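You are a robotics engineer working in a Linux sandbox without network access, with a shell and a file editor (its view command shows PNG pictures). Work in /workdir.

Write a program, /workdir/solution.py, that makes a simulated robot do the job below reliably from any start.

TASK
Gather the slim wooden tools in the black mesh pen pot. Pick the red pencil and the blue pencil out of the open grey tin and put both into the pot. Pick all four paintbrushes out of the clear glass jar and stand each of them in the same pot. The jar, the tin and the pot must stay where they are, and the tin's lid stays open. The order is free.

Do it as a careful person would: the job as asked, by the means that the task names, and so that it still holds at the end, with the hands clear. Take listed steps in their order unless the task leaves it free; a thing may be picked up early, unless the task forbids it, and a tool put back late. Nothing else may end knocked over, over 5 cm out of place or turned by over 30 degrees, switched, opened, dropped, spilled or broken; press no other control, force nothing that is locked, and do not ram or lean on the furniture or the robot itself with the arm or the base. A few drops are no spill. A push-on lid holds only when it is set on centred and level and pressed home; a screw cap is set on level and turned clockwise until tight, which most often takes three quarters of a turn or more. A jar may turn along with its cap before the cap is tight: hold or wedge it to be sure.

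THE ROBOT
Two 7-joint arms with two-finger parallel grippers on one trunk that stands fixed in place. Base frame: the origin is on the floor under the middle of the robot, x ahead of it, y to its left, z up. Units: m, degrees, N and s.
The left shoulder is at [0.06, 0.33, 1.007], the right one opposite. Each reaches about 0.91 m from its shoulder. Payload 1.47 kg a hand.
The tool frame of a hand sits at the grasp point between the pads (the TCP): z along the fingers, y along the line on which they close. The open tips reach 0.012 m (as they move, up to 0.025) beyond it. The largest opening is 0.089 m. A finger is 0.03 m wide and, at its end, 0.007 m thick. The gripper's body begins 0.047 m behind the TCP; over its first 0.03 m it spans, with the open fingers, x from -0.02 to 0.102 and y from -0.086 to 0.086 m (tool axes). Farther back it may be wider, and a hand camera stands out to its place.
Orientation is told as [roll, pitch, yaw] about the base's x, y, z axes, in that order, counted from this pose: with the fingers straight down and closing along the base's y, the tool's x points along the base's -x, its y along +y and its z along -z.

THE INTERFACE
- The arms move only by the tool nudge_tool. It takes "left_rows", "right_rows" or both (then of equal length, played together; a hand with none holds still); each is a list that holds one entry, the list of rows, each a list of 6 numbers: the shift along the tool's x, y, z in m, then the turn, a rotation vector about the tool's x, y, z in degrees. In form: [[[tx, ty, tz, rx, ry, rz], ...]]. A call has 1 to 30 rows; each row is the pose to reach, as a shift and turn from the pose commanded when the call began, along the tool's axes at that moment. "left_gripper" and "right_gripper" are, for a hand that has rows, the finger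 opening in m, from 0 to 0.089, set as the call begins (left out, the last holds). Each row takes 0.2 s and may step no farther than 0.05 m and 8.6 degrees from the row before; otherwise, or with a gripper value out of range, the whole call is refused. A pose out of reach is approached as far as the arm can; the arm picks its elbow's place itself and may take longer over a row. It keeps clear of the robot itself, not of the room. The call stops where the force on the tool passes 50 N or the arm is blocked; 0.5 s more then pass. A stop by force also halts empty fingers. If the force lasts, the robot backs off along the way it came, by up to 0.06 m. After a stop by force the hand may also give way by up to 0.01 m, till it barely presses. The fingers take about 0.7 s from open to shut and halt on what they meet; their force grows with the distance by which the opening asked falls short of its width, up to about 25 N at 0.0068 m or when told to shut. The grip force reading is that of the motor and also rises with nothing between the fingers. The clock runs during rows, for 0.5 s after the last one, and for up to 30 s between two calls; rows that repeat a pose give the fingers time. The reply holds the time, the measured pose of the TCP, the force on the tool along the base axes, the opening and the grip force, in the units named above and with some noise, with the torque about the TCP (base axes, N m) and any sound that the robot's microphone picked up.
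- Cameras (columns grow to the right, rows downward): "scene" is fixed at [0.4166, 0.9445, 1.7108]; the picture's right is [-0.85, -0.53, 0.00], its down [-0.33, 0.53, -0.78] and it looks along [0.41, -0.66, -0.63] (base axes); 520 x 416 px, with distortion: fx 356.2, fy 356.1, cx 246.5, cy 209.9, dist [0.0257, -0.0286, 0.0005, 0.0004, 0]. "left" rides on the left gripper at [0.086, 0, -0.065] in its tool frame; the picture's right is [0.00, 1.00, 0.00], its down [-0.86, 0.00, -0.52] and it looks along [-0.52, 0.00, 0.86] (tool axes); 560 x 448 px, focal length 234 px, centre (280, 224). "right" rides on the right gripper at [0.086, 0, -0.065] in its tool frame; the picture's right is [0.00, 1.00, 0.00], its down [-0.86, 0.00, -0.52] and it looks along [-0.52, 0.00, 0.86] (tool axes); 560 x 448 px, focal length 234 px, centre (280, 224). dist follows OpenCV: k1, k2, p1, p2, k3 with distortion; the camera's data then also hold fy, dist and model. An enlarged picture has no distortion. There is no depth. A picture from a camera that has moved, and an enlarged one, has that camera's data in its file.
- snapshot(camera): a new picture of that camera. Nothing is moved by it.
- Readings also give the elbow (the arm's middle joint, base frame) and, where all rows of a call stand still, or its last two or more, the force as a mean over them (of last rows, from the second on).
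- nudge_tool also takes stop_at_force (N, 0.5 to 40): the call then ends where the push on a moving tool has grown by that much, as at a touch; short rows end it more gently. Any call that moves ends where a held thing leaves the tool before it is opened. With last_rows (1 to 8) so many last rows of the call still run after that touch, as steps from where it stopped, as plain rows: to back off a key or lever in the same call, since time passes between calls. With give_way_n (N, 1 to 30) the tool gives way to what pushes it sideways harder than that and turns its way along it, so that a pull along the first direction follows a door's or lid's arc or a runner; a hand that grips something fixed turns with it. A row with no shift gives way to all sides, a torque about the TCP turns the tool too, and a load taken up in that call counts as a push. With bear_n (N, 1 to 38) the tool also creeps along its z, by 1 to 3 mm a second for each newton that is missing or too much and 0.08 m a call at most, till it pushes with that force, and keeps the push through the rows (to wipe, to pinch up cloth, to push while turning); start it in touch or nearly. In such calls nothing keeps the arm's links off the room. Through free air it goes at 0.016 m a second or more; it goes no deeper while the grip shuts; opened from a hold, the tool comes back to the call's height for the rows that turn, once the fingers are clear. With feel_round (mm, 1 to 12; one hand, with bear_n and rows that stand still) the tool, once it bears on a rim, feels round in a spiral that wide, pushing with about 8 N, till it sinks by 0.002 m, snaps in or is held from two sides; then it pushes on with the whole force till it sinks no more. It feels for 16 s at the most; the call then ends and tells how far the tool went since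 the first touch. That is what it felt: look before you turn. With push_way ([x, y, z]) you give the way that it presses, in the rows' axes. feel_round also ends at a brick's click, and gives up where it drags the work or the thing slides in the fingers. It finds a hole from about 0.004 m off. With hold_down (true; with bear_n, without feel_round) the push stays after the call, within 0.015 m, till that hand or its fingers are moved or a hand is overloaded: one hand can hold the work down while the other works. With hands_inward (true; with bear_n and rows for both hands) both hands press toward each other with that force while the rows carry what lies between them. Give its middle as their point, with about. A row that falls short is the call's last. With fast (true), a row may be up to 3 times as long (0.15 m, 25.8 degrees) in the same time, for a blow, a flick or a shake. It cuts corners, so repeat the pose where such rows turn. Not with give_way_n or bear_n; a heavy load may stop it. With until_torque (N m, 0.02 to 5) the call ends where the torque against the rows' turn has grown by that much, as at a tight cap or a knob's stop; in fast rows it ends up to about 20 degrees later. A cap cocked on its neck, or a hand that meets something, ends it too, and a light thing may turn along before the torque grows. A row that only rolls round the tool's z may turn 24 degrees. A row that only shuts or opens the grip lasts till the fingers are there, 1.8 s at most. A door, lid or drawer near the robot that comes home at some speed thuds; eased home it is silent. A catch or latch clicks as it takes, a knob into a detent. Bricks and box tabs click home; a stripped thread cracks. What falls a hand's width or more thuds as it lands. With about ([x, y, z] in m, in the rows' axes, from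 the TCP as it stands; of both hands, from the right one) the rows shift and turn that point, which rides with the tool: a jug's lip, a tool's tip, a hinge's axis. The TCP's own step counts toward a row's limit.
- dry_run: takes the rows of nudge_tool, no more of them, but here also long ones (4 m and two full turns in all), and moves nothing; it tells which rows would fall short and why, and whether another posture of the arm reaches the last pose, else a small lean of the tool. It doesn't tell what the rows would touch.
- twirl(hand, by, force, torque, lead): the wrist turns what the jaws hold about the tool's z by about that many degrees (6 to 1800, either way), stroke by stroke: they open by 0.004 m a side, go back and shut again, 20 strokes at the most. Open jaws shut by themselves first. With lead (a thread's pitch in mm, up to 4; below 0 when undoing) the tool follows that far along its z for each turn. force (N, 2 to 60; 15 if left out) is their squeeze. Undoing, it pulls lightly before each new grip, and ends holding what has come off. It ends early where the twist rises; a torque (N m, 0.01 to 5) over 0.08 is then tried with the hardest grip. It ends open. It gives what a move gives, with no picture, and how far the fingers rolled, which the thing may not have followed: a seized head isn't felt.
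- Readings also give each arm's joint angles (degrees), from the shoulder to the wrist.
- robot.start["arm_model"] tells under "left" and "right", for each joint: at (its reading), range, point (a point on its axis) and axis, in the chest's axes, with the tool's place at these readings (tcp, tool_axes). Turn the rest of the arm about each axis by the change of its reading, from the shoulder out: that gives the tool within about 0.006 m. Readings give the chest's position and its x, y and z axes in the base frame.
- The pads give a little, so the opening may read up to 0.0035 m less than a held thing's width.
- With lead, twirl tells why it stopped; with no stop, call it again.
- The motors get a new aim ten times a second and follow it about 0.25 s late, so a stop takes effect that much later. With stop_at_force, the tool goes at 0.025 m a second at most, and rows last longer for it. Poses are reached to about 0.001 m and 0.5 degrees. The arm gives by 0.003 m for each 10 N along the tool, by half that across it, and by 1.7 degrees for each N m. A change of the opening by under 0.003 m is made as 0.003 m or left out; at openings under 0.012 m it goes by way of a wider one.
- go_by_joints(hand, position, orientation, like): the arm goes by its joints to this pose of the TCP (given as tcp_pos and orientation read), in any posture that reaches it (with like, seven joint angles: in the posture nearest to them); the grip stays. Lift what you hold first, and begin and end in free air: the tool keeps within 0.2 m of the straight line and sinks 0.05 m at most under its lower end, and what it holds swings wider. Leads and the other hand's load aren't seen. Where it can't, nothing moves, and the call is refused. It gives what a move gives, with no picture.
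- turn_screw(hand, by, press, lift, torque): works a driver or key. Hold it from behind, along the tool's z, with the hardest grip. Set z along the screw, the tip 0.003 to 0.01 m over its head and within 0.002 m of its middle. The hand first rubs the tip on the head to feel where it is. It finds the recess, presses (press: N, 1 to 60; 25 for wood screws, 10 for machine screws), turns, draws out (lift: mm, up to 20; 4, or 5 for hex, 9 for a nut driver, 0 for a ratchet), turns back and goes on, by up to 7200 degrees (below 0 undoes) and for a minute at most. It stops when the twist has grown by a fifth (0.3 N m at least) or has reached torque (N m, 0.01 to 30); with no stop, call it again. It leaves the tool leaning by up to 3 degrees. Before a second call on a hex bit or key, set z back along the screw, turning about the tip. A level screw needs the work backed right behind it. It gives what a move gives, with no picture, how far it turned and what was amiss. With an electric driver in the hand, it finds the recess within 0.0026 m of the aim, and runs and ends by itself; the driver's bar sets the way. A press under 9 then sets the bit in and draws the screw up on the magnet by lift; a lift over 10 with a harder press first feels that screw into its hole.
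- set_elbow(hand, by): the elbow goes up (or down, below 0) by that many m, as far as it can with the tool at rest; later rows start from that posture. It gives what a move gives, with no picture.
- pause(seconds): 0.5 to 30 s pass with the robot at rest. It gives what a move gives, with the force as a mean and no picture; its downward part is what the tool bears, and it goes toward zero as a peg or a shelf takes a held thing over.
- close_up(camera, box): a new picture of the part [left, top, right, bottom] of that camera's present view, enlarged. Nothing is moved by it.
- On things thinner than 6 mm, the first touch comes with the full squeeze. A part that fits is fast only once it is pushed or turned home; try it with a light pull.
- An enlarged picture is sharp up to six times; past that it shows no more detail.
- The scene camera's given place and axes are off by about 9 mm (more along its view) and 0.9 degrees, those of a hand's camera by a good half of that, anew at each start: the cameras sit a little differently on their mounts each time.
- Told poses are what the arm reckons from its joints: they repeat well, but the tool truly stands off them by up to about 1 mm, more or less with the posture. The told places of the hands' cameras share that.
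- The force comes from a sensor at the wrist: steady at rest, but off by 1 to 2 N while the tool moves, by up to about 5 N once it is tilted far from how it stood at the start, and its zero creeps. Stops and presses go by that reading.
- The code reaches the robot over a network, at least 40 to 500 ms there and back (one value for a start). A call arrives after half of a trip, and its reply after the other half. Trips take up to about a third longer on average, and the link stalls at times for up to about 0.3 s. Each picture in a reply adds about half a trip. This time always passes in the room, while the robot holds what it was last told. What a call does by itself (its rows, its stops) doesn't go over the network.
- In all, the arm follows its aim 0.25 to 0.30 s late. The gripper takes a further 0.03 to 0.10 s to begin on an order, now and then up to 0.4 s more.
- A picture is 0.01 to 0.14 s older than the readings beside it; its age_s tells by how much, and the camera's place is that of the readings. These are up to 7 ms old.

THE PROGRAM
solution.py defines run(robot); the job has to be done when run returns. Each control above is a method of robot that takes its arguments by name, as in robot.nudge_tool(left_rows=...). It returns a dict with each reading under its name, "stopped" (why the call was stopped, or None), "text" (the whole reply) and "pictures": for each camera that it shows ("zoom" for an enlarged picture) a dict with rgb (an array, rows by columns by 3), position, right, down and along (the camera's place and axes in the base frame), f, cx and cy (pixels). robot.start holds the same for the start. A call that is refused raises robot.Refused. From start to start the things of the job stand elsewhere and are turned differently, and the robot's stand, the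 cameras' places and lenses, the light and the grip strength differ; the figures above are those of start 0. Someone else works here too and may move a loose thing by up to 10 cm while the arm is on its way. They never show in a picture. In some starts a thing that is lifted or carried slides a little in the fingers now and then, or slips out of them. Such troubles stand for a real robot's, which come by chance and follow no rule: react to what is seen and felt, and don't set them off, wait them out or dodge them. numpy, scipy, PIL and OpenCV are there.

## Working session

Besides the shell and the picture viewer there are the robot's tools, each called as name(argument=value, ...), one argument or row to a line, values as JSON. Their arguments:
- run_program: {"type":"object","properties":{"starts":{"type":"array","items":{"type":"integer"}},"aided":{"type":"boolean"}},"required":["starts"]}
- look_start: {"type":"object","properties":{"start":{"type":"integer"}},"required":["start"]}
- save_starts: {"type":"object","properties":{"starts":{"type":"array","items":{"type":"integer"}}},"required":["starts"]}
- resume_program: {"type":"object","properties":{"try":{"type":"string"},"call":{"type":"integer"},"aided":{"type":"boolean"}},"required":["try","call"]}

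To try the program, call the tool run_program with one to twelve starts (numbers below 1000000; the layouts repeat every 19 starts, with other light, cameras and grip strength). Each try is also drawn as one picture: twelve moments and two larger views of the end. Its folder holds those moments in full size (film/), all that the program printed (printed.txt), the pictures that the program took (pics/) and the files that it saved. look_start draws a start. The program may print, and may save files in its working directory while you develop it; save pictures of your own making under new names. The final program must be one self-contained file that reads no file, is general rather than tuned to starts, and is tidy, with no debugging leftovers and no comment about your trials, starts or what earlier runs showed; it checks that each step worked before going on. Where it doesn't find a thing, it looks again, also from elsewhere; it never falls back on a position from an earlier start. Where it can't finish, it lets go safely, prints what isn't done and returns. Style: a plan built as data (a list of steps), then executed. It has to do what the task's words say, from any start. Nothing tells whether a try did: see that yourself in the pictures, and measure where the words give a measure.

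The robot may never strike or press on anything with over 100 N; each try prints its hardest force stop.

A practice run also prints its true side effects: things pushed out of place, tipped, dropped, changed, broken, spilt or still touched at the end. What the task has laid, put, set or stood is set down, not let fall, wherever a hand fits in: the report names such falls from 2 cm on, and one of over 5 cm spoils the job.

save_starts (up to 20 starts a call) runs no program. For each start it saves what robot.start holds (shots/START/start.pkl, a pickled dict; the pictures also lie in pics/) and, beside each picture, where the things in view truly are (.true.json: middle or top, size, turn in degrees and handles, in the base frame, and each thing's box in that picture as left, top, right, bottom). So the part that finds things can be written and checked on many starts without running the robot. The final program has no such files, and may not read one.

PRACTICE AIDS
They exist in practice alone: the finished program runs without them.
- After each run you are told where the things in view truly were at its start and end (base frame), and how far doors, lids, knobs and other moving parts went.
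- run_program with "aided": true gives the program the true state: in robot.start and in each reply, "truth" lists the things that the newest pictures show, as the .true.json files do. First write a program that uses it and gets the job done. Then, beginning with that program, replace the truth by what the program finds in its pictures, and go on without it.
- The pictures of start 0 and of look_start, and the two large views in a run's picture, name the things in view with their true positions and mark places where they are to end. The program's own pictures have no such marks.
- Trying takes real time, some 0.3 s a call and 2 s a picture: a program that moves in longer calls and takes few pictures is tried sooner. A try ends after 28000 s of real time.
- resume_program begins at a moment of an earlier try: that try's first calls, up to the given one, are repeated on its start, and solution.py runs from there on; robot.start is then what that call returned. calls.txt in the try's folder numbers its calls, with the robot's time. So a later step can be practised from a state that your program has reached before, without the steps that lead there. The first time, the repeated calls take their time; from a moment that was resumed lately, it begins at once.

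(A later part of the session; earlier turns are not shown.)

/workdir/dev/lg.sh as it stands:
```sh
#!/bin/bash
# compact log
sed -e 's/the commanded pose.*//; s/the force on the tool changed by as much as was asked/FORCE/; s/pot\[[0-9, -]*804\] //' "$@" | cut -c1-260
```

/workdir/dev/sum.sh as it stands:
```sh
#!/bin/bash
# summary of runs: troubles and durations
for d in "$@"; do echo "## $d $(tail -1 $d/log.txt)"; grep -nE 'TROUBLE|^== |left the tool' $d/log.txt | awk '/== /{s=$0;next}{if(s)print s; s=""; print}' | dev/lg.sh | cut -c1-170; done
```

run_program(
  starts=[5,11,12,15,16,17],
  aided=true,
)

```text
start 5: the program ran to its end; ended at 625 s after 273 calls; force stops 0; side effects: none; picture: runs/013_start5/film.png
truly, at the start (base frame, m): art brush middle [0.631, -0.23, 0.926], turned -72.0 degrees; pen pot top [0.634, -0.064, 0.804], turned 83.0 degrees; display stand middle [1.235, 0.604, 0.935], turned 95.0 degrees; art brush middle [0.642, -0.224, 0.926], turned -40.0 degrees; art brush middle [0.647, -0.207, 0.926], turned 7.0 degrees; art brush middle [0.64, -0.197, 0.924], turned 4.0 degrees; pencil middle [0.622, 0.27, 0.806], turned -90.0 degrees; pencil middle [0.588, 0.27, 0.806], turned -90.0 degrees; brush jar middle [0.625, -0.21, 0.875], turned -90.0 degrees; cash tin lid middle [0.706, 0.27, 0.924], turned to 105.0 degrees (shut 0.0, open 105.0); cash tin middle [0.622, 0.27, 0.829], turned -90.0 degrees; pen pot middle [0.634, -0.064, 0.849], turned 83.0 degrees
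truly, at the end (base frame, m): art brush middle [0.665, -0.065, 0.897], turned 8.0 degrees; pen pot top [0.634, -0.064, 0.804], turned 83.0 degrees; display stand middle [1.235, 0.604, 0.935], turned 95.0 degrees; art brush middle [0.664, -0.072, 0.898], turned 2.0 degrees; art brush middle [0.658, -0.043, 0.9], turned 12.0 degrees; art brush middle [0.662, -0.08, 0.901], turned -2.0 degrees; pencil middle [0.65, -0.06, 0.876], turned 11.0 degrees; pencil middle [0.648, -0.052, 0.876], turned 11.0 degrees; cash tin lid middle [0.706, 0.27, 0.924], turned to 105.0 degrees (shut 0.0, open 105.0); brush jar middle [0.625, -0.21, 0.875], turned -90.0 degrees; cash tin middle [0.622, 0.27, 0.829], turned -90.0 degrees
truly, parts that move: cash tin lid turns from 0 (shut) to 105 (open) degrees: 105 at the start, 105 to 105 on the way, 105 at the end; tag topper punch lever turns from 0 (shut) to 11 (open) degrees: -0 at the start, -0 to -0 on the way, -0 at the end

start 11: the program ran to its end; ended at 610 s after 274 calls; force stops 0; side effects: none; picture: runs/013_start11/film.png
truly, at the start (base frame, m): art brush middle [0.581, -0.23, 0.926], turned -72.0 degrees; pen pot top [0.547, 0.039, 0.804], turned -68.0 degrees; display stand middle [1.169, 0.624, 0.935], turned 92.0 degrees; art brush middle [0.592, -0.224, 0.926], turned -40.0 degrees; art brush middle [0.597, -0.207, 0.926], turned 7.0 degrees; art brush middle [0.59, -0.197, 0.924], turned 4.0 degrees; pencil middle [0.572, 0.27, 0.806], turned -90.0 degrees; pencil middle [0.538, 0.27, 0.806], turned -90.0 degrees; pen pot middle [0.547, 0.039, 0.849], turned -68.0 degrees; cash tin lid middle [0.656, 0.27, 0.924], turned to 105.0 degrees (shut 0.0, open 105.0); cash tin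 middle [0.572, 0.27, 0.829], turned -90.0 degrees
truly, at the end (base frame, m): art brush middle [0.579, 0.046, 0.897], turned 29.0 degrees; pen pot top [0.548, 0.039, 0.804], turned -68.0 degrees; display stand middle [1.169, 0.624, 0.935], turned 92.0 degrees; art brush middle [0.569, 0.054, 0.9], turned 26.0 degrees; art brush middle [0.58, 0.038, 0.9], turned 24.0 degrees; art brush middle [0.553, 0.073, 0.902], turned 52.0 degrees; pencil middle [0.563, 0.045, 0.876], turned 30.0 degrees; pencil middle [0.558, 0.059, 0.878], turned 20.0 degrees; cash tin lid middle [0.656, 0.27, 0.924], turned to 105.0 degrees (shut 0.0, open 105.0); brush jar middle [0.575, -0.21, 0.875], turned -90.0 degrees; cash tin middle [0.572, 0.27, 0.829], turned -90.0 degrees
truly, parts that move: cash tin lid turns from 0 (shut) to 105 (open) degrees: 105 at the start, 105 to 105 on the way, 105 at the end; tag topper punch lever turns from 0 (shut) to 11 (open) degrees: -0 at the start, -0 to -0 on the way, -0 at the end

start 12: the program ran to its end; ended at 636 s after 269 calls; force stops 0; side effects: none; picture: runs/013_start12/film.png
truly, at the start (base frame, m): art brush middle [0.631, -0.23, 0.926], turned -72.0 degrees; pen pot top [0.696, -0.087, 0.804], turned 100.0 degrees; display stand middle [1.253, 0.605, 0.935], turned -90.0 degrees; art brush middle [0.642, -0.224, 0.926], turned -40.0 degrees; art brush middle [0.647, -0.207, 0.926], turned 7.0 degrees; art brush middle [0.64, -0.197, 0.924], turned 4.0 degrees; pencil middle [0.622, 0.27, 0.806], turned -90.0 degrees; pencil middle [0.588, 0.27, 0.806], turned -90.0 degrees; brush jar middle [0.625, -0.21, 0.875], turned -90.0 degrees
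truly, at the end (base frame, m): art brush middle [0.727, -0.084, 0.896], turned 10.0 degrees; pen pot top [0.696, -0.087, 0.804], turned 100.0 degrees; display stand middle [1.253, 0.605, 0.935], turned -90.0 degrees; art brush middle [0.726, -0.091, 0.898], turned 4.0 degrees; art brush middle [0.725, -0.1, 0.9], turned 2.0 degrees; art brush middle [0.719, -0.063, 0.901], turned 10.0 degrees; pencil middle [0.711, -0.08, 0.876], turned 13.0 degrees; pencil middle [0.709, -0.072, 0.877], turned 13.0 degrees; cash tin lid middle [0.706, 0.27, 0.924], turned to 105.0 degrees (shut 0.0, open 105.0); brush jar middle [0.625, -0.21, 0.875], turned -90.0 degrees; cash tin middle [0.622, 0.27, 0.829], turned -90.0 degrees
truly, parts that move: cash tin lid turns from 0 (shut) to 105 (open) degrees: 105 at the start, 105 to 105 on the way, 105 at the end; tag topper punch lever turns from 0 (shut) to 11 (open) degrees: -0 at the start, -0 to -0 on the way, -0 at the end

start 15: the program ran to its end; ended at 675 s after 272 calls; force stops 0; side effects: none; picture: runs/013_start15/film.png
truly, at the start (base frame, m): art brush middle [0.631, -0.23, 0.926], turned -72.0 degrees; display stand middle [1.253, 0.605, 0.935], turned -90.0 degrees; art brush middle [0.642, -0.224, 0.926], turned -40.0 degrees; art brush middle [0.647, -0.207, 0.926], turned 7.0 degrees; art brush middle [0.64, -0.197, 0.924], turned 4.0 degrees; pencil middle [0.622, 0.27, 0.806], turned -90.0 degrees; pencil middle [0.588, 0.27, 0.806], turned -90.0 degrees
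truly, at the end (base frame, m): art brush middle [0.656, 0.119, 0.896], turned 26.0 degrees; pen pot top [0.628, 0.108, 0.804], turned 155.0 degrees; display stand middle [1.253, 0.605, 0.935], turned -90.0 degrees; art brush middle [0.659, 0.112, 0.897], turned 19.0 degrees; art brush middle [0.659, 0.103, 0.9], turned 18.0 degrees; art brush middle [0.644, 0.138, 0.901], turned 28.0 degrees; pencil middle [0.641, 0.119, 0.876], turned 28.0 degrees; pencil middle [0.637, 0.125, 0.877], turned 27.0 degrees; cash tin lid middle [0.706, 0.27, 0.924], turned to 105.0 degrees (shut 0.0, open 105.0); brush jar middle [0.625, -0.21, 0.875], turned -90.0 degrees; cash tin middle [0.622, 0.27, 0.829], turned -90.0 degrees
truly, parts that move: cash tin lid turns from 0 (shut) to 105 (open) degrees: 105 at the start, 105 to 105 on the way, 105 at the end; tag topper punch lever turns from 0 (shut) to 11 (open) degrees: -0 at the start, -0 to -0 on the way, -0 at the end

start 16: the program ran to its end; ended at 605 s after 276 calls; force stops 0; side effects: none; picture: runs/013_start16/film.png
truly, at the start (base frame, m): art brush middle [0.581, -0.18, 0.926], turned -72.0 degrees; pen pot top [0.524, -0.017, 0.804], turned -73.0 degrees; display stand middle [1.167, 0.635, 0.935], turned 89.0 degrees; art brush middle [0.592, -0.174, 0.926], turned -40.0 degrees; art brush middle [0.597, -0.157, 0.926], turned 7.0 degrees; art brush middle [0.59, -0.147, 0.924], turned 4.0 degrees; pencil middle [0.572, 0.32, 0.806], turned -90.0 degrees; pencil middle [0.538, 0.32, 0.806], turned -90.0 degrees; brush jar middle [0.575, -0.16, 0.875], turned -90.0 degrees; pen pot middle [0.524, -0.017, 0.849], turned -73.0 degrees; cash tin lid middle [0.656, 0.32,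 0.924], turned to 105.0 degrees (shut 0.0, open 105.0)
truly, at the end (base frame, m): art brush middle [0.553, -0.029, 0.898], turned -3.0 degrees; pen pot top [0.524, -0.017, 0.804], turned -73.0 degrees; display stand middle [1.167, 0.635, 0.935], turned 89.0 degrees; art brush middle [0.549, -0.038, 0.901], turned -10.0 degrees; art brush middle [0.551, -0.002, 0.9], turned 6.0 degrees; art brush middle [0.526, 0.016, 0.901], turned 65.0 degrees; pencil middle [0.54, -0.009, 0.876], turned 3.0 degrees; pencil middle [0.543, -0.016, 0.878], turned 2.0 degrees; cash tin lid middle [0.656, 0.32, 0.924], turned to 105.0 degrees (shut 0.0, open 105.0); cash tin middle [0.572, 0.32, 0.829], turned -90.0 degrees
truly, parts that move: cash tin lid turns from 0 (shut) to 105 (open) degrees: 105 at the start, 105 to 105 on the way, 105 at the end; tag topper punch lever turns from 0 (shut) to 11 (open) degrees: -0 at the start, -0 to -0 on the way, -0 at the end

start 17: the program ran to its end; ended at 649 s after 279 calls; force stops 0; side effects: none; picture: runs/013_start17/film.png
truly, at the start (base frame, m): art brush middle [0.581, -0.23, 0.926], turned -72.0 degrees; pen pot top [0.612, -0.044, 0.804], turned -100.0 degrees; display stand middle [1.203, 0.605, 0.935], turned -90.0 degrees; art brush middle [0.592, -0.224, 0.926], turned -40.0 degrees; art brush middle [0.597, -0.207, 0.926], turned 7.0 degrees; art brush middle [0.59, -0.197, 0.924], turned 4.0 degrees; pencil middle [0.572, 0.27, 0.806], turned -90.0 degrees; pencil middle [0.538, 0.27, 0.806], turned -90.0 degrees; cash tin lid middle [0.656, 0.27, 0.924], turned to 105.0 degrees (shut 0.0, open 105.0); cash tin middle [0.572, 0.27, 0.829], turned -90.0 degrees; brush jar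 middle [0.575, -0.21, 0.875], turned -90.0 degrees; pen pot middle [0.612, -0.044, 0.849], turned -100.0 degrees
truly, at the end (base frame, m): art brush middle [0.639, -0.029, 0.897], turned 15.0 degrees; pen pot top [0.612, -0.044, 0.804], turned -100.0 degrees; display stand middle [1.203, 0.605, 0.935], turned -90.0 degrees; art brush middle [0.635, -0.022, 0.899], turned 19.0 degrees; art brush middle [0.643, -0.051, 0.9], turned 14.0 degrees; art brush middle [0.629, -0.016, 0.901], turned 23.0 degrees; pencil middle [0.627, -0.04, 0.876], turned 15.0 degrees; pencil middle [0.629, -0.048, 0.877], turned 15.0 degrees; cash tin lid middle [0.656, 0.27, 0.924], turned to 105.0 degrees (shut 0.0, open 105.0); brush jar middle [0.575, -0.21, 0.875], turned -90.0 degrees; cash tin middle [0.572, 0.27, 0.829], turned -90.0 degrees
truly, parts that move: cash tin lid turns from 0 (shut) to 105 (open) degrees: 105 at the start, 105 to 105 on the way, 105 at the end; tag topper punch lever turns from 0 (shut) to 11 (open) degrees: -0 at the start, -0 to -0 on the way, -0 at the end
```

```bash
cd /workdir; dev/sum.sh runs/013_*; grep -E 'survey|pot_score' runs/013_start15/log.txt | cut -c1-120; cat runs/013_*/printed.txt | head
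```

```text
## runs/013_start11 end real 637 s
## runs/013_start12 end real 651 s
## runs/013_start15 end real 673 s
## runs/013_start16 end real 610 s
## runs/013_start17 end real 649 s
## runs/013_start5 end real 660 s
  survey table 0.7994 pot [628, 107, 799] 0.33 bunch [640, -204, 799] 0.093 tin [621, 268, 799] 0.46
  vessel pot_score [627, 107, 799] 0.72 pic 18
  vessel pot_score [628, 107, 799] 0.64 pic 33
  vessel pot_score [628, 107, 799] 0.62 pic 48
  vessel pot_score [629, 108, 799] 0.46 pic 64
  vessel pot_score [628, 108, 799] 0.44 pic 80
  vessel pot_score [628, 108, 799] 0.39 pic 96
  vessel pot_score [629, 109, 799] 0.37 pic 112
```

View /workdir/runs/013_start15/film.png

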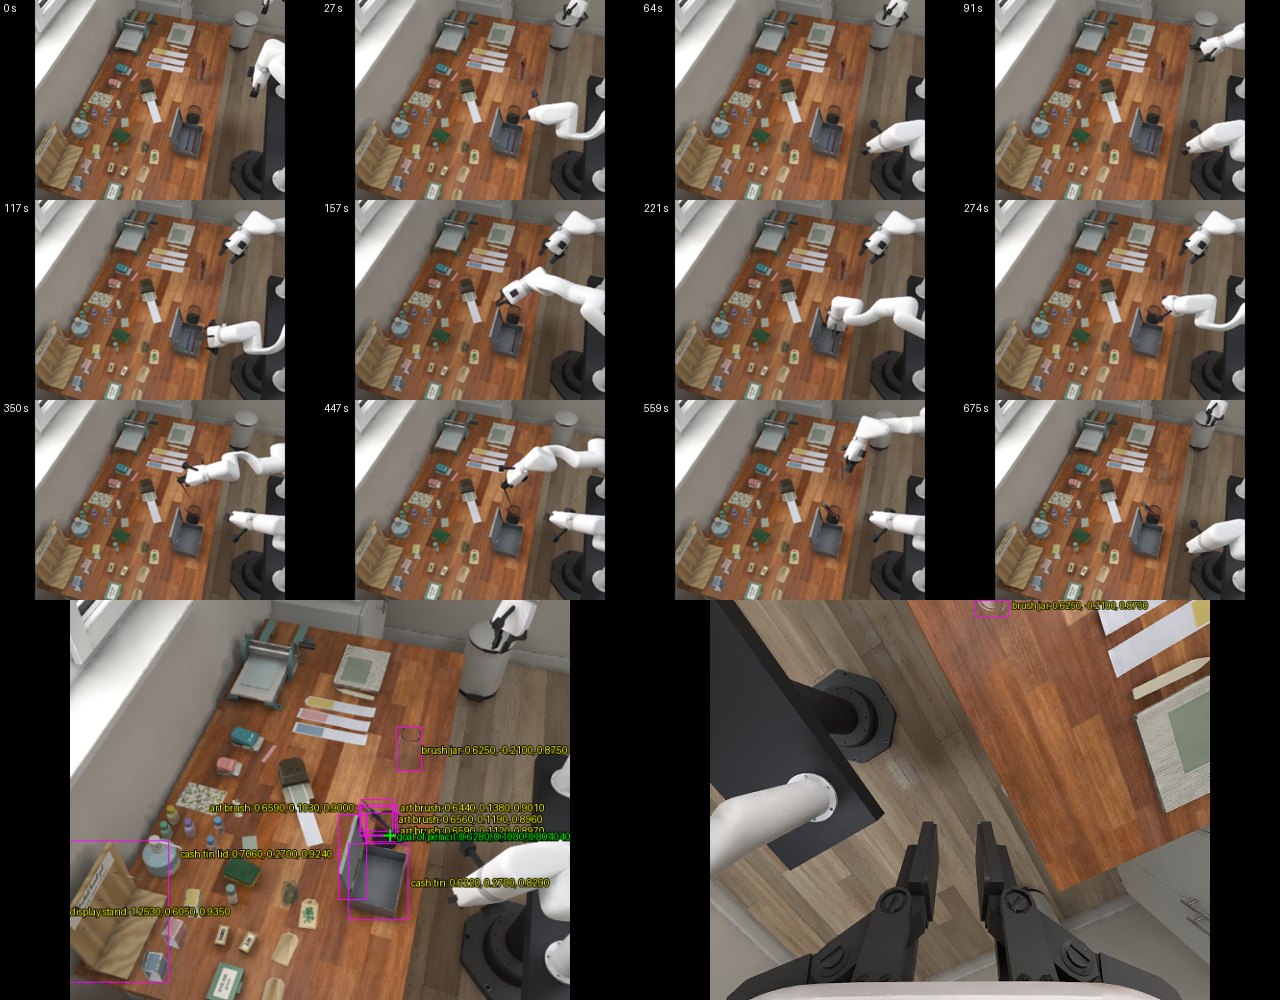

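run_program(
  starts=[19,21,22,23,25,26,27,28,29,32,33,37],
  aided=true,
)

```text
start 19: the program ran to its end; ended at 591 s after 275 calls; force stops 0; side effects: none; picture: runs/014_start19/film.png
truly, at the start (base frame, m): art brush middle [0.681, -0.28, 0.926], turned -72.0 degrees; pen pot top [0.579, -0.202, 0.804], turned 10.0 degrees; display stand middle [1.288, 0.561, 0.935], turned 101.0 degrees; art brush middle [0.692, -0.274, 0.926], turned -40.0 degrees; art brush middle [0.697, -0.257, 0.926], turned 7.0 degrees; art brush middle [0.69, -0.247, 0.924], turned 4.0 degrees; pencil middle [0.672, 0.22, 0.806], turned -90.0 degrees; pencil middle [0.638, 0.22, 0.806], turned -90.0 degrees; cash tin lid middle [0.756, 0.22, 0.924], turned to 105.0 degrees (shut 0.0, open 105.0)
truly, at the end (base frame, m): art brush middle [0.609, -0.195, 0.898], turned -5.0 degrees; pen pot top [0.579, -0.202, 0.804], turned 10.0 degrees; display stand middle [1.288, 0.561, 0.935], turned 101.0 degrees; art brush middle [0.606, -0.218, 0.9], turned -5.0 degrees; art brush middle [0.607, -0.187, 0.9], turned 1.0 degrees; art brush middle [0.594, -0.231, 0.899], turned -40.0 degrees; pencil middle [0.597, -0.201, 0.878], turned -8.0 degrees; pencil middle [0.595, -0.211, 0.876], turned -3.0 degrees; pen pot middle [0.579, -0.202, 0.849], turned 10.0 degrees; brush jar middle [0.675, -0.26, 0.875], turned -90.0 degrees
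truly, parts that move: cash tin lid turns from 0 (shut) to 105 (open) degrees: 105 at the start, 105 to 105 on the way, 105 at the end; tag topper punch lever turns from 0 (shut) to 11 (open) degrees: -0 at the start, -0 to -0 on the way, -0 at the end

start 21: the program ran to its end; ended at 652 s after 264 calls; force stops 0; side effects: none; picture: runs/014_start21/film.png
truly, at the start (base frame, m): art brush middle [0.631, -0.18, 0.926], turned -72.0 degrees; pen pot top [0.664, 0.021, 0.804], turned 79.0 degrees; display stand middle [1.241, 0.7, 0.935], turned 88.0 degrees; art brush middle [0.642, -0.174, 0.926], turned -40.0 degrees; art brush middle [0.647, -0.157, 0.926], turned 7.0 degrees; art brush middle [0.64, -0.146, 0.924], turned 4.0 degrees; pencil middle [0.622, 0.32, 0.806], turned -90.0 degrees; pencil middle [0.588, 0.32, 0.806], turned -90.0 degrees; brush jar middle [0.625, -0.16, 0.875], turned -90.0 degrees
truly, at the end (base frame, m): art brush middle [0.689, 0.042, 0.898], turned 17.0 degrees; pen pot top [0.664, 0.021, 0.804], turned 79.0 degrees; display stand middle [1.241, 0.7, 0.935], turned 88.0 degrees; art brush middle [0.696, 0.018, 0.9], turned 20.0 degrees; art brush middle [0.673, 0.051, 0.9], turned 47.0 degrees; art brush middle [0.689, 0.0, 0.9], turned -23.0 degrees; pencil middle [0.683, 0.027, 0.878], turned 25.0 degrees; pencil middle [0.683, 0.019, 0.877], turned 25.0 degrees; cash tin lid middle [0.706, 0.32, 0.924], turned to 105.0 degrees (shut 0.0, open 105.0); cash tin middle [0.622, 0.32, 0.829], turned -90.0 degrees
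truly, parts that move: cash tin lid turns from 0 (shut) to 105 (open) degrees: 105 at the start, 105 to 105 on the way, 105 at the end; tag topper punch lever turns from 0 (shut) to 11 (open) degrees: -0 at the start, -0 to -0 on the way, -0 at the end

start 22: the program ran to its end; ended at 825 s after 357 calls; force stops 0; side effects: none; picture: runs/014_start22/film.png
truly, at the start (base frame, m): art brush middle [0.681, -0.23, 0.926], turned -72.0 degrees; pen pot top [0.647, 0.079, 0.804], turned 141.0 degrees; display stand middle [1.303, 0.605, 0.935], turned -90.0 degrees; art brush middle [0.692, -0.224, 0.926], turned -40.0 degrees; art brush middle [0.697, -0.207, 0.926], turned 7.0 degrees; art brush middle [0.69, -0.196, 0.924], turned 4.0 degrees; pencil middle [0.672, 0.27, 0.806], turned -90.0 degrees; pencil middle [0.638, 0.27, 0.806], turned -90.0 degrees; pen pot middle [0.647, 0.079, 0.849], turned 141.0 degrees
truly, at the end (base frame, m): art brush middle [0.676, 0.089, 0.897], turned 29.0 degrees; pen pot top [0.647, 0.079, 0.804], turned 141.0 degrees; display stand middle [1.303, 0.605, 0.935], turned -90.0 degrees; art brush middle [0.678, 0.081, 0.899], turned 25.0 degrees; art brush middle [0.663, 0.106, 0.9], turned 35.0 degrees; art brush middle [0.657, 0.111, 0.902], turned 38.0 degrees; pencil middle [0.661, 0.087, 0.876], turned 34.0 degrees; pencil middle [0.657, 0.093, 0.876], turned 33.0 degrees
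truly, parts that move: cash tin lid turns from 0 (shut) to 105 (open) degrees: 105 at the start, 105 to 105 on the way, 105 at the end; tag topper punch lever turns from 0 (shut) to 11 (open) degrees: -0 at the start, -0 to -0 on the way, -0 at the end

start 23: the program ran to its end; ended at 793 s after 303 calls; force stops 0; side effects: none; picture: runs/014_start23/film.png
truly, at the start (base frame, m): art brush middle [0.581, -0.23, 0.926], turned -72.0 degrees; pen pot top [0.614, -0.044, 0.804], turned -52.0 degrees; display stand middle [1.203, 0.605, 0.935], turned -90.0 degrees; art brush middle [0.592, -0.224, 0.926], turned -40.0 degrees; art brush middle [0.597, -0.207, 0.926], turned 7.0 degrees; art brush middle [0.59, -0.197, 0.924], turned 4.0 degrees; pencil middle [0.572, 0.27, 0.806], turned -90.0 degrees; pencil middle [0.538, 0.27, 0.806], turned -90.0 degrees; brush jar middle [0.575, -0.21, 0.875], turned -90.0 degrees; cash tin lid middle [0.656, 0.27, 0.924], turned to 105.0 degrees (shut 0.0, open 105.0); pen pot middle [0.614, -0.044, 0.849], turned -52.0 degrees
truly, at the end (base frame, m): art brush middle [0.642, -0.032, 0.897], turned 15.0 degrees; pen pot top [0.614, -0.044, 0.804], turned -52.0 degrees; display stand middle [1.203, 0.605, 0.935], turned -90.0 degrees; art brush middle [0.638, -0.024, 0.897], turned 19.0 degrees; art brush middle [0.633, -0.018, 0.9], turned 24.0 degrees; art brush middle [0.645, -0.053, 0.9], turned 11.0 degrees; pencil middle [0.631, -0.043, 0.876], turned 14.0 degrees; pencil middle [0.632, -0.05, 0.877], turned 15.0 degrees; cash tin lid middle [0.656, 0.27, 0.924], turned to 105.0 degrees (shut 0.0, open 105.0); brush jar middle [0.575, -0.21, 0.875], turned -90.0 degrees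; cash tin middle [0.572, 0.27, 0.829], turned -90.0 degrees
truly, parts that move: cash tin lid turns from 0 (shut) to 105 (open) degrees: 105 at the start, 105 to 105 on the way, 105 at the end; tag topper punch lever turns from 0 (shut) to 11 (open) degrees: -0 at the start, -0 to -0 on the way, -0 at the end

start 25: the program ran to its end; ended at 757 s after 326 calls; force stops 0; side effects: none; picture: runs/014_start25/film.png
truly, at the start (base frame, m): art brush middle [0.581, -0.28, 0.926], turned -72.0 degrees; pen pot top [0.546, -0.049, 0.804], turned -58.0 degrees; display stand middle [1.203, 0.555, 0.935], turned -90.0 degrees; art brush middle [0.592, -0.274, 0.926], turned -40.0 degrees; art brush middle [0.597, -0.257, 0.926], turned 7.0 degrees; art brush middle [0.59, -0.247, 0.924], turned 4.0 degrees; pencil middle [0.572, 0.22, 0.806], turned -90.0 degrees; pencil middle [0.538, 0.22, 0.806], turned -90.0 degrees; brush jar middle [0.575, -0.26, 0.875], turned -90.0 degrees; pen pot middle [0.546, -0.049, 0.849], turned -58.0 degrees; cash tin lid middle [0.656, 0.22, 0.924], turned to 105.0 degrees (shut 0.0, open 105.0)
truly, at the end (base frame, m): art brush middle [0.575, -0.041, 0.897], turned 9.0 degrees; display stand middle [1.203, 0.555, 0.935], turned -90.0 degrees; art brush middle [0.576, -0.055, 0.899], turned 5.0 degrees; art brush middle [0.572, -0.034, 0.897], turned 17.0 degrees; art brush middle [0.568, -0.026, 0.899], turned 18.0 degrees; pencil middle [0.602, 0.217, 0.806], turned -87.0 degrees; pencil middle [0.563, -0.051, 0.876], turned 9.0 degrees; brush jar middle [0.575, -0.26, 0.875], turned -90.0 degrees; cash tin lid middle [0.656, 0.22, 0.924], turned to 105.0 degrees (shut 0.0, open 105.0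); cash tin middle [0.572, 0.22, 0.829], turned -90.0 degrees
truly, parts that move: cash tin lid turns from 0 (shut) to 105 (open) degrees: 105 at the start, 105 to 105 on the way, 105 at the end; tag topper punch lever turns from 0 (shut) to 11 (open) degrees: -0 at the start, -0 to -0 on the way, -0 at the end
Not done: put the blue pencil into the pot: there is no way to take the blue pencil

start 26: the program ran to its end; ended at 629 s after 278 calls; force stops 0; side effects: none; picture: runs/014_start26/film.png
truly, at the start (base frame, m): art brush middle [0.581, -0.23, 0.926], turned -72.0 degrees; pen pot top [0.631, -0.065, 0.804], turned -50.0 degrees; display stand middle [1.235, 0.654, 0.935], turned 91.0 degrees; art brush middle [0.592, -0.224, 0.926], turned -40.0 degrees; art brush middle [0.597, -0.207, 0.926], turned 7.0 degrees; art brush middle [0.59, -0.196, 0.924], turned 4.0 degrees; pencil middle [0.572, 0.27, 0.806], turned -90.0 degrees; pencil middle [0.538, 0.27, 0.806], turned -90.0 degrees; brush jar middle [0.575, -0.21, 0.875], turned -90.0 degrees; cash tin lid middle [0.656, 0.27, 0.924], turned to 105.0 degrees (shut 0.0, open 105.0)
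truly, at the end (base frame, m): art brush middle [0.655, -0.044, 0.897], turned 20.0 degrees; pen pot top [0.631, -0.065, 0.804], turned -50.0 degrees; display stand middle [1.235, 0.654, 0.935], turned 91.0 degrees; art brush middle [0.649, -0.037, 0.901], turned 24.0 degrees; art brush middle [0.662, -0.067, 0.899], turned 20.0 degrees; art brush middle [0.658, -0.082, 0.901], turned -8.0 degrees; pencil middle [0.645, -0.056, 0.876], turned 19.0 degrees; pencil middle [0.65, -0.064, 0.877], turned 22.0 degrees; cash tin lid middle [0.656, 0.27, 0.924], turned to 105.0 degrees (shut 0.0, open 105.0); cash tin middle [0.572, 0.27, 0.829], turned -90.0 degrees; brush jar middle [0.575, -0.21, 0.875], turned -90.0 degrees
truly, parts that move: cash tin lid turns from 0 (shut) to 105 (open) degrees: 105 at the start, 105 to 105 on the way, 105 at the end; tag topper punch lever turns from 0 (shut) to 11 (open) degrees: -0 at the start, -0 to -0 on the way, -0 at the end

start 27: the program ran to its end; ended at 792 s after 325 calls; force stops 0; side effects: none; picture: runs/014_start27/film.png
truly, at the start (base frame, m): art brush middle [0.581, -0.23, 0.926], turned -72.0 degrees; pen pot top [0.699, 0.101, 0.804], turned -95.0 degrees; display stand middle [1.203, 0.605, 0.935], turned -90.0 degrees; art brush middle [0.592, -0.224, 0.926], turned -40.0 degrees; art brush middle [0.597, -0.207, 0.926], turned 7.0 degrees; art brush middle [0.59, -0.197, 0.924], turned 4.0 degrees; pencil middle [0.572, 0.27, 0.806], turned -90.0 degrees; pencil middle [0.538, 0.27, 0.806], turned -90.0 degrees; cash tin lid middle [0.656, 0.27, 0.924], turned to 105.0 degrees (shut 0.0, open 105.0); cash tin middle [0.572, 0.27, 0.829], turned -90.0 degrees
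truly, at the end (base frame, m): art brush middle [0.73, 0.105, 0.897], turned 23.0 degrees; pen pot top [0.699, 0.101, 0.804], turned -95.0 degrees; display stand middle [1.203, 0.605, 0.935], turned -90.0 degrees; art brush middle [0.732, 0.097, 0.899], turned 19.0 degrees; art brush middle [0.711, 0.132, 0.9], turned 40.0 degrees; art brush middle [0.726, 0.112, 0.897], turned 25.0 degrees; pencil middle [0.711, 0.113, 0.876], turned 28.0 degrees; pencil middle [0.709, 0.123, 0.88], turned 17.0 degrees; cash tin lid middle [0.66, 0.269, 0.924], turned to 105.0 degrees (shut 0.0, open 105.0); brush jar middle [0.575, -0.21, 0.875], turned -90.0 degrees; cash tin middle [0.576, 0.269, 0.829], turned -90.0 degrees
truly, parts that move: cash tin lid turns from 0 (shut) to 105 (open) degrees: 105 at the start, 105 to 105 on the way, 105 at the end; tag topper punch lever turns from 0 (shut) to 11 (open) degrees: -0 at the start, -0 to -0 on the way, -0 at the end

start 28: the program ran to its end; ended at 644 s after 285 calls; force stops 0; side effects: none; picture: runs/014_start28/film.png
truly, at the start (base frame, m): art brush middle [0.681, -0.23, 0.926], turned -72.0 degrees; pen pot top [0.575, -0.178, 0.804], turned -170.0 degrees; display stand middle [1.334, 0.611, 0.935], turned -94.0 degrees; art brush middle [0.692, -0.224, 0.926], turned -40.0 degrees; art brush middle [0.697, -0.207, 0.926], turned 7.0 degrees; art brush middle [0.69, -0.197, 0.924], turned 4.0 degrees; pencil middle [0.672, 0.27, 0.806], turned -90.0 degrees; pencil middle [0.638, 0.27, 0.806], turned -90.0 degrees; pen pot middle [0.575, -0.178, 0.849], turned -170.0 degrees
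truly, at the end (base frame, m): art brush middle [0.605, -0.187, 0.897], turned -3.0 degrees; pen pot top [0.575, -0.178, 0.804], turned -170.0 degrees; display stand middle [1.334, 0.611, 0.935], turned -94.0 degrees; art brush middle [0.604, -0.165, 0.898], turned 0.0 degrees; art brush middle [0.602, -0.195, 0.901], turned -4.0 degrees; art brush middle [0.604, -0.157, 0.902], turned 9.0 degrees; pencil middle [0.591, -0.173, 0.876], turned 1.0 degrees; pencil middle [0.591, -0.181, 0.876], turned 1.0 degrees
truly, parts that move: cash tin lid turns from 0 (shut) to 105 (open) degrees: 105 at the start, 105 to 105 on the way, 105 at the end; tag topper punch lever turns from 0 (shut) to 11 (open) degrees: -0 at the start, -0 to -0 on the way, -0 at the end

start 29: the program ran to its end; ended at 765 s after 296 calls; force stops 0; side effects: none; picture: runs/014_start29/film.png
truly, at the start (base frame, m): art brush middle [0.631, -0.23, 0.926], turned -72.0 degrees; pen pot top [0.747, 0.133, 0.804], turned 175.0 degrees; display stand middle [1.251, 0.586, 0.935], turned -109.0 degrees; art brush middle [0.642, -0.224, 0.926], turned -40.0 degrees; art brush middle [0.647, -0.207, 0.926], turned 7.0 degrees; art brush middle [0.64, -0.197, 0.924], turned 4.0 degrees; pencil middle [0.622, 0.27, 0.806], turned -90.0 degrees; pencil middle [0.588, 0.27, 0.806], turned -90.0 degrees; cash tin lid middle [0.706, 0.27, 0.924], turned to 105.0 degrees (shut 0.0, open 105.0); cash tin middle [0.622, 0.27, 0.829], turned -90.0 degrees
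truly, at the end (base frame, m): art brush middle [0.774, 0.147, 0.897], turned 35.0 degrees; pen pot top [0.747, 0.133, 0.804], turned 175.0 degrees; display stand middle [1.251, 0.586, 0.935], turned -109.0 degrees; art brush middle [0.777, 0.139, 0.899], turned 31.0 degrees; art brush middle [0.78, 0.131, 0.9], turned 29.0 degrees; art brush middle [0.76, 0.164, 0.901], turned 32.0 degrees; pencil middle [0.754, 0.15, 0.876], turned 38.0 degrees; pencil middle [0.759, 0.144, 0.876], turned 39.0 degrees; cash tin lid middle [0.706, 0.27, 0.924], turned to 105.0 degrees (shut 0.0, open 105.0); brush jar middle [0.625, -0.21, 0.875], turned -90.0 degrees; cash tin middle [0.622, 0.27, 0.829], turned -90.0 degrees
truly, parts that move: cash tin lid turns from 0 (shut) to 105 (open) degrees: 105 at the start, 105 to 105 on the way, 105 at the end; tag topper punch lever turns from 0 (shut) to 11 (open) degrees: -0 at the start, -0 to -0 on the way, -0 at the end

start 32: the program ran to its end; ended at 616 s after 267 calls; force stops 0; side effects: none; picture: runs/014_start32/film.png
truly, at the start (base frame, m): art brush middle [0.631, -0.28, 0.926], turned -72.0 degrees; pen pot top [0.547, -0.095, 0.804], turned -77.0 degrees; display stand middle [1.253, 0.555, 0.935], turned -90.0 degrees; art brush middle [0.642, -0.274, 0.926], turned -40.0 degrees; art brush middle [0.647, -0.257, 0.926], turned 7.0 degrees; art brush middle [0.64, -0.247, 0.924], turned 4.0 degrees; pencil middle [0.622, 0.22, 0.806], turned -90.0 degrees; pencil middle [0.588, 0.22, 0.806], turned -90.0 degrees; pen pot middle [0.547, -0.095, 0.849], turned -77.0 degrees; brush jar middle [0.625, -0.26, 0.875], turned -90.0 degrees; cash tin lid middle [0.706, 0.22, 0.924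], turned to 105.0 degrees (shut 0.0, open 105.0)
truly, at the end (base frame, m): art brush middle [0.576, -0.088, 0.897], turned 1.0 degrees; pen pot top [0.547, -0.095, 0.804], turned -77.0 degrees; display stand middle [1.253, 0.555, 0.935], turned -90.0 degrees; art brush middle [0.574, -0.08, 0.899], turned 3.0 degrees; art brush middle [0.574, -0.11, 0.9], turned -3.0 degrees; art brush middle [0.572, -0.073, 0.9], turned 10.0 degrees; pencil middle [0.563, -0.096, 0.876], turned -1.0 degrees; pencil middle [0.563, -0.103, 0.876], turned 0.0 degrees; brush jar middle [0.625, -0.26, 0.875], turned -90.0 degrees; cash tin lid middle [0.706, 0.22, 0.924], turned to 105.0 degrees (shut 0.0, open 105.0)
truly, parts that move: cash tin lid turns from 0 (shut) to 105 (open) degrees: 105 at the start, 105 to 105 on the way, 105 at the end; tag topper punch lever turns from 0 (shut) to 11 (open) degrees: -0 at the start, -0 to -0 on the way, -0 at the end

start 33: the program ran to its end; ended at 733 s after 293 calls; force stops 0; side effects: none; picture: runs/014_start33/film.png
truly, at the start (base frame, m): art brush middle [0.681, -0.18, 0.926], turned -72.0 degrees; pen pot top [0.741, 0.126, 0.804], turned 138.0 degrees; display stand middle [1.309, 0.63, 0.935], turned -86.0 degrees; art brush middle [0.692, -0.174, 0.926], turned -40.0 degrees; art brush middle [0.697, -0.157, 0.926], turned 7.0 degrees; art brush middle [0.69, -0.147, 0.924], turned 4.0 degrees; pencil middle [0.672, 0.32, 0.806], turned -90.0 degrees; pencil middle [0.638, 0.32, 0.806], turned -90.0 degrees
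truly, at the end (base frame, m): art brush middle [0.771, 0.131, 0.898], turned 18.0 degrees; pen pot top [0.741, 0.126, 0.804], turned 138.0 degrees; display stand middle [1.309, 0.63, 0.935], turned -86.0 degrees; art brush middle [0.762, 0.151, 0.9], turned 21.0 degrees; art brush middle [0.772, 0.122, 0.899], turned 16.0 degrees; art brush middle [0.772, 0.115, 0.901], turned 11.0 degrees; pencil middle [0.756, 0.132, 0.876], turned 22.0 degrees; pencil middle [0.753, 0.139, 0.877], turned 22.0 degrees; cash tin lid middle [0.756, 0.32, 0.924], turned to 105.0 degrees (shut 0.0, open 105.0)
truly, parts that move: cash tin lid turns from 0 (shut) to 105 (open) degrees: 105 at the start, 105 to 105 on the way, 105 at the end; tag topper punch lever turns from 0 (shut) to 11 (open) degrees: -0 at the start, -0 to -0 on the way, -0 at the end

start 37: the program ran to its end; ended at 727 s after 310 calls; force stops 0; side effects: none; picture: runs/014_start37/film.png
truly, at the start (base frame, m): art brush middle [0.631, -0.23, 0.926], turned -72.0 degrees; pen pot top [0.671, 0.062, 0.804], turned 151.0 degrees; display stand middle [1.22, 0.599, 0.935], turned 87.0 degrees; art brush middle [0.642, -0.224, 0.926], turned -40.0 degrees; art brush middle [0.647, -0.207, 0.926], turned 7.0 degrees; art brush middle [0.64, -0.197, 0.924], turned 4.0 degrees; pencil middle [0.622, 0.27, 0.806], turned -90.0 degrees; pencil middle [0.588, 0.27, 0.806], turned -90.0 degrees; cash tin lid middle [0.706, 0.27, 0.924], turned to 105.0 degrees (shut 0.0, open 105.0)
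truly, at the end (base frame, m): art brush middle [0.697, 0.08, 0.897], turned 14.0 degrees; pen pot top [0.67, 0.062, 0.804], turned 150.0 degrees; display stand middle [1.22, 0.599, 0.935], turned 87.0 degrees; art brush middle [0.693, 0.086, 0.9], turned 22.0 degrees; art brush middle [0.689, 0.036, 0.906], turned -31.0 degrees; art brush middle [0.702, 0.062, 0.898], turned 18.0 degrees; pencil middle [0.685, 0.069, 0.876], turned 13.0 degrees; pencil middle [0.649, 0.271, 0.806], turned -87.0 degrees; cash tin lid middle [0.706, 0.27, 0.924], turned to 105.0 degrees (shut 0.0, open 105.0); brush jar middle [0.625, -0.21, 0.875], turned -90.0 degrees; cash tin middle [0.622, 0.27, 0.829], turned -90.0 degrees
truly, parts that move: cash tin lid turns from 0 (shut) to 105 (open) degrees: 105 at the start, 105 to 105 on the way, 105 at the end; tag topper punch lever turns from 0 (shut) to 11 (open) degrees: -0 at the start, -0 to -0 on the way, -0 at the end
Not done: put the red pencil into the pot: there is no way to take the red pencil
```

```bash
cd /workdir; dev/sum.sh runs/014_*; awk '/== put the blue/,/== put the red/' runs/014_start25/log.txt | grep -v 'truth\|ELBOW' | dev/lg.sh | cut -c1-200 | head -40
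```

```text
## runs/014_start19 end real 1081 s
## runs/014_start21 end real 1123 s
## runs/014_start22 end real 1329 s
263:== stand paintbrush 4 of 4 in the pot (real 972 s, pic 96)
282:    play r t=591.3 [732, 5, 1136] miss 69.3 9.4 gap 0.0 F [0.5, 0.2, 0.8] [25, 34, 10, 56, -27, 58, 34] stopped in row 11 (right hand): the held thing left the tool; 
283:  TROUBLE the right hand was stopped on its way
## runs/014_start23 end real 1313 s
78:== put the red pencil into the pot (real 376 s, pic 33)
90:  TROUBLE the red pencil has been moved
## runs/014_start25 end real 1241 s
37:== put the blue pencil into the pot (real 145 s, pic 18)
56:  TROUBLE the fingers did not close on the blue pencil alone
78:  TROUBLE there is no way to take the blue pencil
98:  TROUBLE there is no way to take the blue pencil
120:  TROUBLE there is no way to take the blue pencil
139:  TROUBLE there is no way to take the blue pencil
## runs/014_start26 end real 1096 s
## runs/014_start27 end real 1279 s
82:== put the red pencil into the pot (real 338 s, pic 33)
100:  TROUBLE the fingers did not close on the red pencil alone
## runs/014_start28 end real 1134 s
## runs/014_start29 end real 1265 s
## runs/014_start32 end real 1087 s
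## runs/014_start33 end real 1265 s
## runs/014_start37 end real 1256 s
80:== put the red pencil into the pot (real 329 s, pic 33)
92:  TROUBLE the red pencil has been moved
110:  TROUBLE there is no way to take the red pencil
122:  TROUBLE there is no way to take the red pencil
136:  TROUBLE there is no way to take the red pencil
149:  TROUBLE there is no way to take the red pencil
== put the blue pencil into the pot (real 145 s, pic 18)
    play l t=96.0 [420, 450, 1170] miss 0.2 0.2 gap 0.0889 F [-0.5, -0.1, -0.2] [10, -21, -29, 103, 4, 92, -77]  
    play r t=101.1 [390, -229, 1134] miss 0.4 0.3 gap 0.0889 F [-0.8, 0.0, -0.1] [18, -56, -7, 149, 15, 50, 58]  
    play r t=102.8 [387, -236, 1154] miss 0.7 0.2 gap 0.0889 F [-0.7, 0.1, 0.0] [12, -57, -7, 147, 25, 53, 79]  
    play l t=106.6 [489, 296, 1014] miss 0.5 0.3 gap 0.0889 F [-0.5, -0.1, 0.0] [4, -24, -6, 142, 25, 43, -1]  
    play l t=111.0 [463, 180, 1013] miss 0.5 0.2 gap 0.0889 F [0.5, 0.0, 0.4] [8, -26, 18, 142, -17, 40, -5]  
  vessel refine_tin [571, 219, 801] 0.66 pic 21
  seen in tin blue pencil 0.98 foot[572, 305, 806] mid[572, 219, 806] lean 90 to -90
  seen in tin red pencil 0.89 foot[538, 305, 806] mid[538, 218, 806] lean 90 to -90
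  grasp left c=2.6 at [572, 177, 828] head 0 down 90 q=[12, 22, 5, 112, -2, 46, -72] | grip 128.0 slant 0.0 way 1 depth 3.8 | blue pencil 0.98 foot[572, 305, 806] mid[572, 219, 806] lean 90 to -90 (re
    play l t=119.7 [571, 177, 958] miss 0.3 0.1 gap 0.0889 F [-0.2, 0.2, 0.2] [10, 13, 7, 103, -2, 64, -72]  
  aim 0.86 side 0.2 along 0.0 pic 22
    play l t=121.9 [572, 177, 878] miss 0.4 0.2 gap 0.0143 F [-0.1, -0.1, 0.1] [10, 18, 7, 110, -2, 53, -72]  
  aim 0.90 side 0.1 along 0.0 pic 23
    play l t=125.0 [572, 178, 833] miss 0.3 0.2 gap 0.0143 F [-0.2, 0.0, 0.2] [10, 22, 6, 112, -3, 46, -71]  
    play l t=128.1 [572, 178, 827] miss 4.7 0.2 gap 0.0143 F [-0.2, 0.1, 0.8] [10, 22, 6, 112, -3, 46, -71] stopped in row 13 (left hand): FORCE; 
    play l t=129.1 [572, 178, 827] miss 0.5 0.0 gap 0.0143 F [-0.1, 0.0, 0.5] [10, 22, 6, 112, -3, 46, -71]  
    play l t=131.1 [572, 178, 827] miss 0.2 0.1 gap 0.0 F [0.0, 0.0, 0.2] [10, 22, 6, 112, -3, 46, -71]  
  TROUBLE the fingers did not close on the blue pencil alone
    play l t=132.9 [572, 178, 827] miss 0.4 0.1 gap 0.022 F [0.5, -0.1, 1.4] [10, 22, 6, 112, -3, 46, -71]  
    play l t=137.2 [571, 178, 917] miss 1.0 0.1 gap 0.022 F [0.0, 0.1, 0.1] [10, 15, 7, 107, -2, 58, -72]  
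    play r t=141.9 [420, -450, 1170] miss 0.4 0.3 gap 0.0889 F [-0.4, 0.0, 0.3] [54, -41, -50, 102, -19, 96, -55]  
    play r t=143.5 [421, -449, 1170] miss 1.2 0.2 gap 0.0889 F [-0.4, -0.2, -0.1] [13, -22, -31, 103, 4, 92, -76]  
    play l t=148.5 [458, 151, 1151] miss 1.1 0.1 gap 0.022 F [-1.0, -0.2, -0.2] [4, -28, 8, 124, 30, 61, 29]  
    play l t=150.5 [422, 162, 1155] miss 0.6 0.3 gap 0.022 F [-0.8, -0.2, -0.5] [-1, -43, 8, 138, 46, 56, 61]  
    play r t=154.2 [550, -190, 1136] miss 0.1 0.2 gap 0.0889 F [-0.6, -0.2, 0.4] [15, 1, -15, 95, 35, 83, 26]  
    play r t=156.6 [420, -172, 1105] miss 0.6 0.2 gap 0.0889 F [-0.6, -0.3, 0.2] [16, -48, 2, 153, 32, 34, 30]  
    play r t=161.7 [413, -163, 1104] miss 1.0 0.2 gap 0.0889 F [-0.7, 0.2, 0.4] [49, -54, -27, 154, -12, 31, -86]  
  vessel pot_score [546, -50, 801] 0.78 pic 27
    play l t=167.4 [420, 450, 1171] miss 1.0 0.4 gap 0.022 F [-0.4, -0.2, -0.1] [16, -23, -32, 104, 2, 92, -75]  
    play r t=172.4 [394, -234, 1142] miss 0.3 0.1 gap 0.0889 F [-0.8, -0.1, 0.4] [6, -55, -3, 148, 30, 53, 35]  
    play r t=174.3 [387, -236, 1153] miss 0.5 0.3 gap 0.0889 F [-0.5, 0.0, 0.5] [-4, -56, 2, 146, 38, 59, 68]  
    play l t=178.2 [467, 263, 1014] miss 1.0 0.3 gap 0.022 F [-0.2, -0.3, 0.2] [0, -33, 7, 150, 17, 34, 32]  
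    play l t=182.9 [511, 180, 1030] miss 0.8 0.2 gap 0.022 F [0.3, -0.1, 0.0] [14, -10, 8, 121, -12, 58, -37]  
  vessel refine_tin [571, 219, 801] 0.67 pic 30
  seen in tin blue pencil 0.93 foot[598, 302, 806] mid[602, 215, 806] lean 90 to -88
  seen in tin red pencil 0.88 foot[538, 304, 806] mid[538, 217, 806] lean 90 to -90
  TROUBLE there is no way to take the blue pencil
    play r t=188.3 [420, -450, 1170] miss 0.5 0.2 gap 0.0889 F [-0.4, 0.1, 0.5] [31, -28, -42, 104, -4, 92, -69]  
    play r t=189.5 [421, -450, 1170] miss 0.5 0.2 gap 0.0889 F [0.0, 0.0, 0.5] [14, -22, -31, 104, 3, 92, -76]  
```

```bash
cd /workdir && for s in 23 27 37; do echo "# $s"; awk '/== put the red/,/== stand paintbrush 1/' runs/014_start$s/log.txt | grep -E 'in tin|aim|grasp|TROUBLE|FORCE|changed|refine' | dev/lg.sh | cut -c1-150 | head -14; done; sed -n 96,104p runs/014_start27/log.txt | dev/lg.sh | cut -c1-140;  echo; sed -n 279,330p runs/014_start22/log.txt | grep -E 'seen in (jar|around)|grasp|TROUBLE|placing|left the' | dev/lg.sh | cut -c1-210
```

```text
# 23
  vessel refine_tin [572, 270, 798] 0.66 pic 36
  seen in tin red pencil 0.94 foot[539, 356, 804] mid[539, 270, 804] lean 90 to -90
  grasp left c=6.4 at [541, 228, 827] head 180 down 84 q=[8, 19, 3, 116, 0, 51, -79] | grip 128.0 slant 0.0 way 1 depth 3.8 | red pencil 0.94 foot[539
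  aim 1.00 side 0.4 along 0.0 pic 37
  aim 0.00 side 0.0 along 0.0 pic 38
  TROUBLE the red pencil has been moved
  vessel refine_tin [572, 270, 798] 0.65 pic 45
  seen in tin red pencil 1.00 foot[568, 351, 804] mid[567, 264, 804] lean 90 to -90
  grasp left c=2.6 at [567, 223, 825] head 0 down 90 q=[9, 20, 4, 116, -2, 44, -77] | grip 128.0 slant 0.0 way 1 depth 3.8 | red pencil 1.00 foot[568,
  aim 1.00 side 1.0 along 0.0 pic 46
  aim 1.00 side 0.4 along 0.0 pic 47
    play l t=296.8 [567, 223, 828] miss 7.2 0.2 gap 0.0152 F [0.3, -0.1, 0.8] [11, 20, 1, 116, 0, 44, -78] stopped in row 9 (left hand): FORCE; 
# 27
  vessel refine_tin [572, 269, 801] 0.64 pic 36
  seen in tin red pencil 0.90 foot[539, 355, 806] mid[539, 269, 806] lean 90 to -90
  grasp left c=6.0 at [541, 227, 829] head 180 down 86 q=[9, 17, 3, 118, 0, 48, -78] | grip 128.0 slant 0.0 way 1 depth 3.8 | red pencil 0.90 foot[539
  aim 1.00 side -0.2 along 0.0 pic 37
  aim 0.95 side -0.3 along 0.0 pic 38
    play l t=223.5 [541, 227, 828] miss 4.9 0.2 gap 0.0147 F [0.0, 0.0, 0.7] [26, 18, -15, 118, 7, 49, -83] stopped in row 12 (left hand): FORCE; 
  TROUBLE the fingers did not close on the red pencil alone
  vessel refine_tin [574, 269, 801] 0.63 pic 45
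  seen in tin red pencil 0.99 foot[588, 349, 806] mid[594, 263, 806] lean 90 to -86
  grasp left c=12.6 at [593, 238, 832] head -53 down 76 q=[10, 18, -3, 121, 21, 33, 84] | grip 116.0 slant -12.0 way -1 depth 0.5 | red pencil 0.99 fo
  aim 1.00 side 0.6 along 0.0 pic 46
  aim 1.00 side 0.6 along 0.0 pic 47
    play l t=276.1 [594, 238, 831] miss 4.1 0.2 gap 0.0147 F [0.6, -0.6, 0.6] [10, 18, -3, 120, 20, 33, 84] stopped in row 13 (left hand): FORCE; 
# 37
  vessel refine_tin [619, 269, 800] 0.67 pic 36
  seen in tin red pencil 0.90 foot[587, 355, 806] mid[587, 268, 806] lean 90 to -90
  grasp left c=6.0 at [589, 227, 828] head 180 down 86 q=[7, 25, 4, 106, -1, 52, -78] | grip 128.0 slant 0.0 way 1 depth 3.8 | red pencil 0.90 foot[58
  aim 0.99 side -0.8 along 0.0 pic 37
  aim 0.00 side -0.0 along 0.0 pic 38
  TROUBLE the red pencil has been moved
  vessel refine_tin [619, 269, 800] 0.65 pic 45
  seen in tin red pencil 1.00 foot[644, 357, 806] mid[647, 270, 806] lean 90 to -88
  TROUBLE there is no way to take the red pencil
  vessel refine_tin [619, 269, 800] 0.67 pic 52
  seen in tin red pencil 1.00 foot[643, 356, 806] mid[648, 270, 806] lean 90 to -87
  TROUBLE there is no way to take the red pencil
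  vessel refine_tin [619, 269, 800] 0.67 pic 59
  seen in tin red pencil 1.00 foot[644, 356, 806] mid[647, 270, 806] lean 90 to -88
    play l t=220.3 [542, 227, 834] miss 0.5 0.2 gap 0.0147 F [0.1, 0.1, -0.2] [26, 18, -15, 118, 7, 49, -83]  
    play l t=223.5 [541, 227, 828] miss 4.9 0.2 gap 0.0147 F [0.0, 0.0, 0.7] [26, 18, -15, 118, 7, 49, -83] stopped in row 12 (left hand): F
    play l t=224.6 [542, 227, 828] miss 0.5 0.0 gap 0.0147 F [0.0, -0.2, 0.4] [26, 18, -15, 118, 7, 49, -83]  
    play l t=226.5 [541, 227, 827] miss 1.0 0.4 gap 0.0 F [0.3, 0.0, -0.1] [26, 18, -15, 118, 7, 48, -83]  
  TROUBLE the fingers did not close on the red pencil alone
    play l t=228.6 [541, 227, 828] miss 0.9 0.3 gap 0.022 F [1.8, -0.2, 2.5] [26, 18, -15, 118, 7, 48, -83]  
    play l t=232.9 [547, 228, 917] miss 1.1 0.2 gap 0.022 F [0.2, 0.2, 0.0] [26, 11, -15, 111, 4, 62, -81]  
    play l t=238.0 [567, 199, 1105] miss 0.9 0.3 gap 0.022 F [1.3, -0.6, -1.7] [22, -17, -12, 128, 32, 33, 11]  
    play l t=239.3 [564, 212, 1106] miss 0.7 0.1 gap 0.022 F [1.1, -0.6, -1.5] [20, -20, -10, 133, 35, 27, 21]  

  placing right c=2.6 at [674, 62, 983] head 15 down 53 q=[39, 29, -6, 89, -19, 28, 35] | grip 168.0 slant 36.0 way 1 depth 5.7 | red brush 1.17 foot[637, 54, 807] mid[669, 61, 915] lean 17 to 13 (real 1033)
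    play r t=591.3 [732, 5, 1136] miss 69.3 9.4 gap 0.0 F [0.5, 0.2, 0.8] [25, 34, 10, 56, -27, 58, 34] stopped in row 11 (right hand): the held thing left the tool; 
  TROUBLE the right hand was stopped on its way
  seen in around red pencil 0.97 foot[664, -107, 778] mid[635, -67, 849] lean 35 to 126
```

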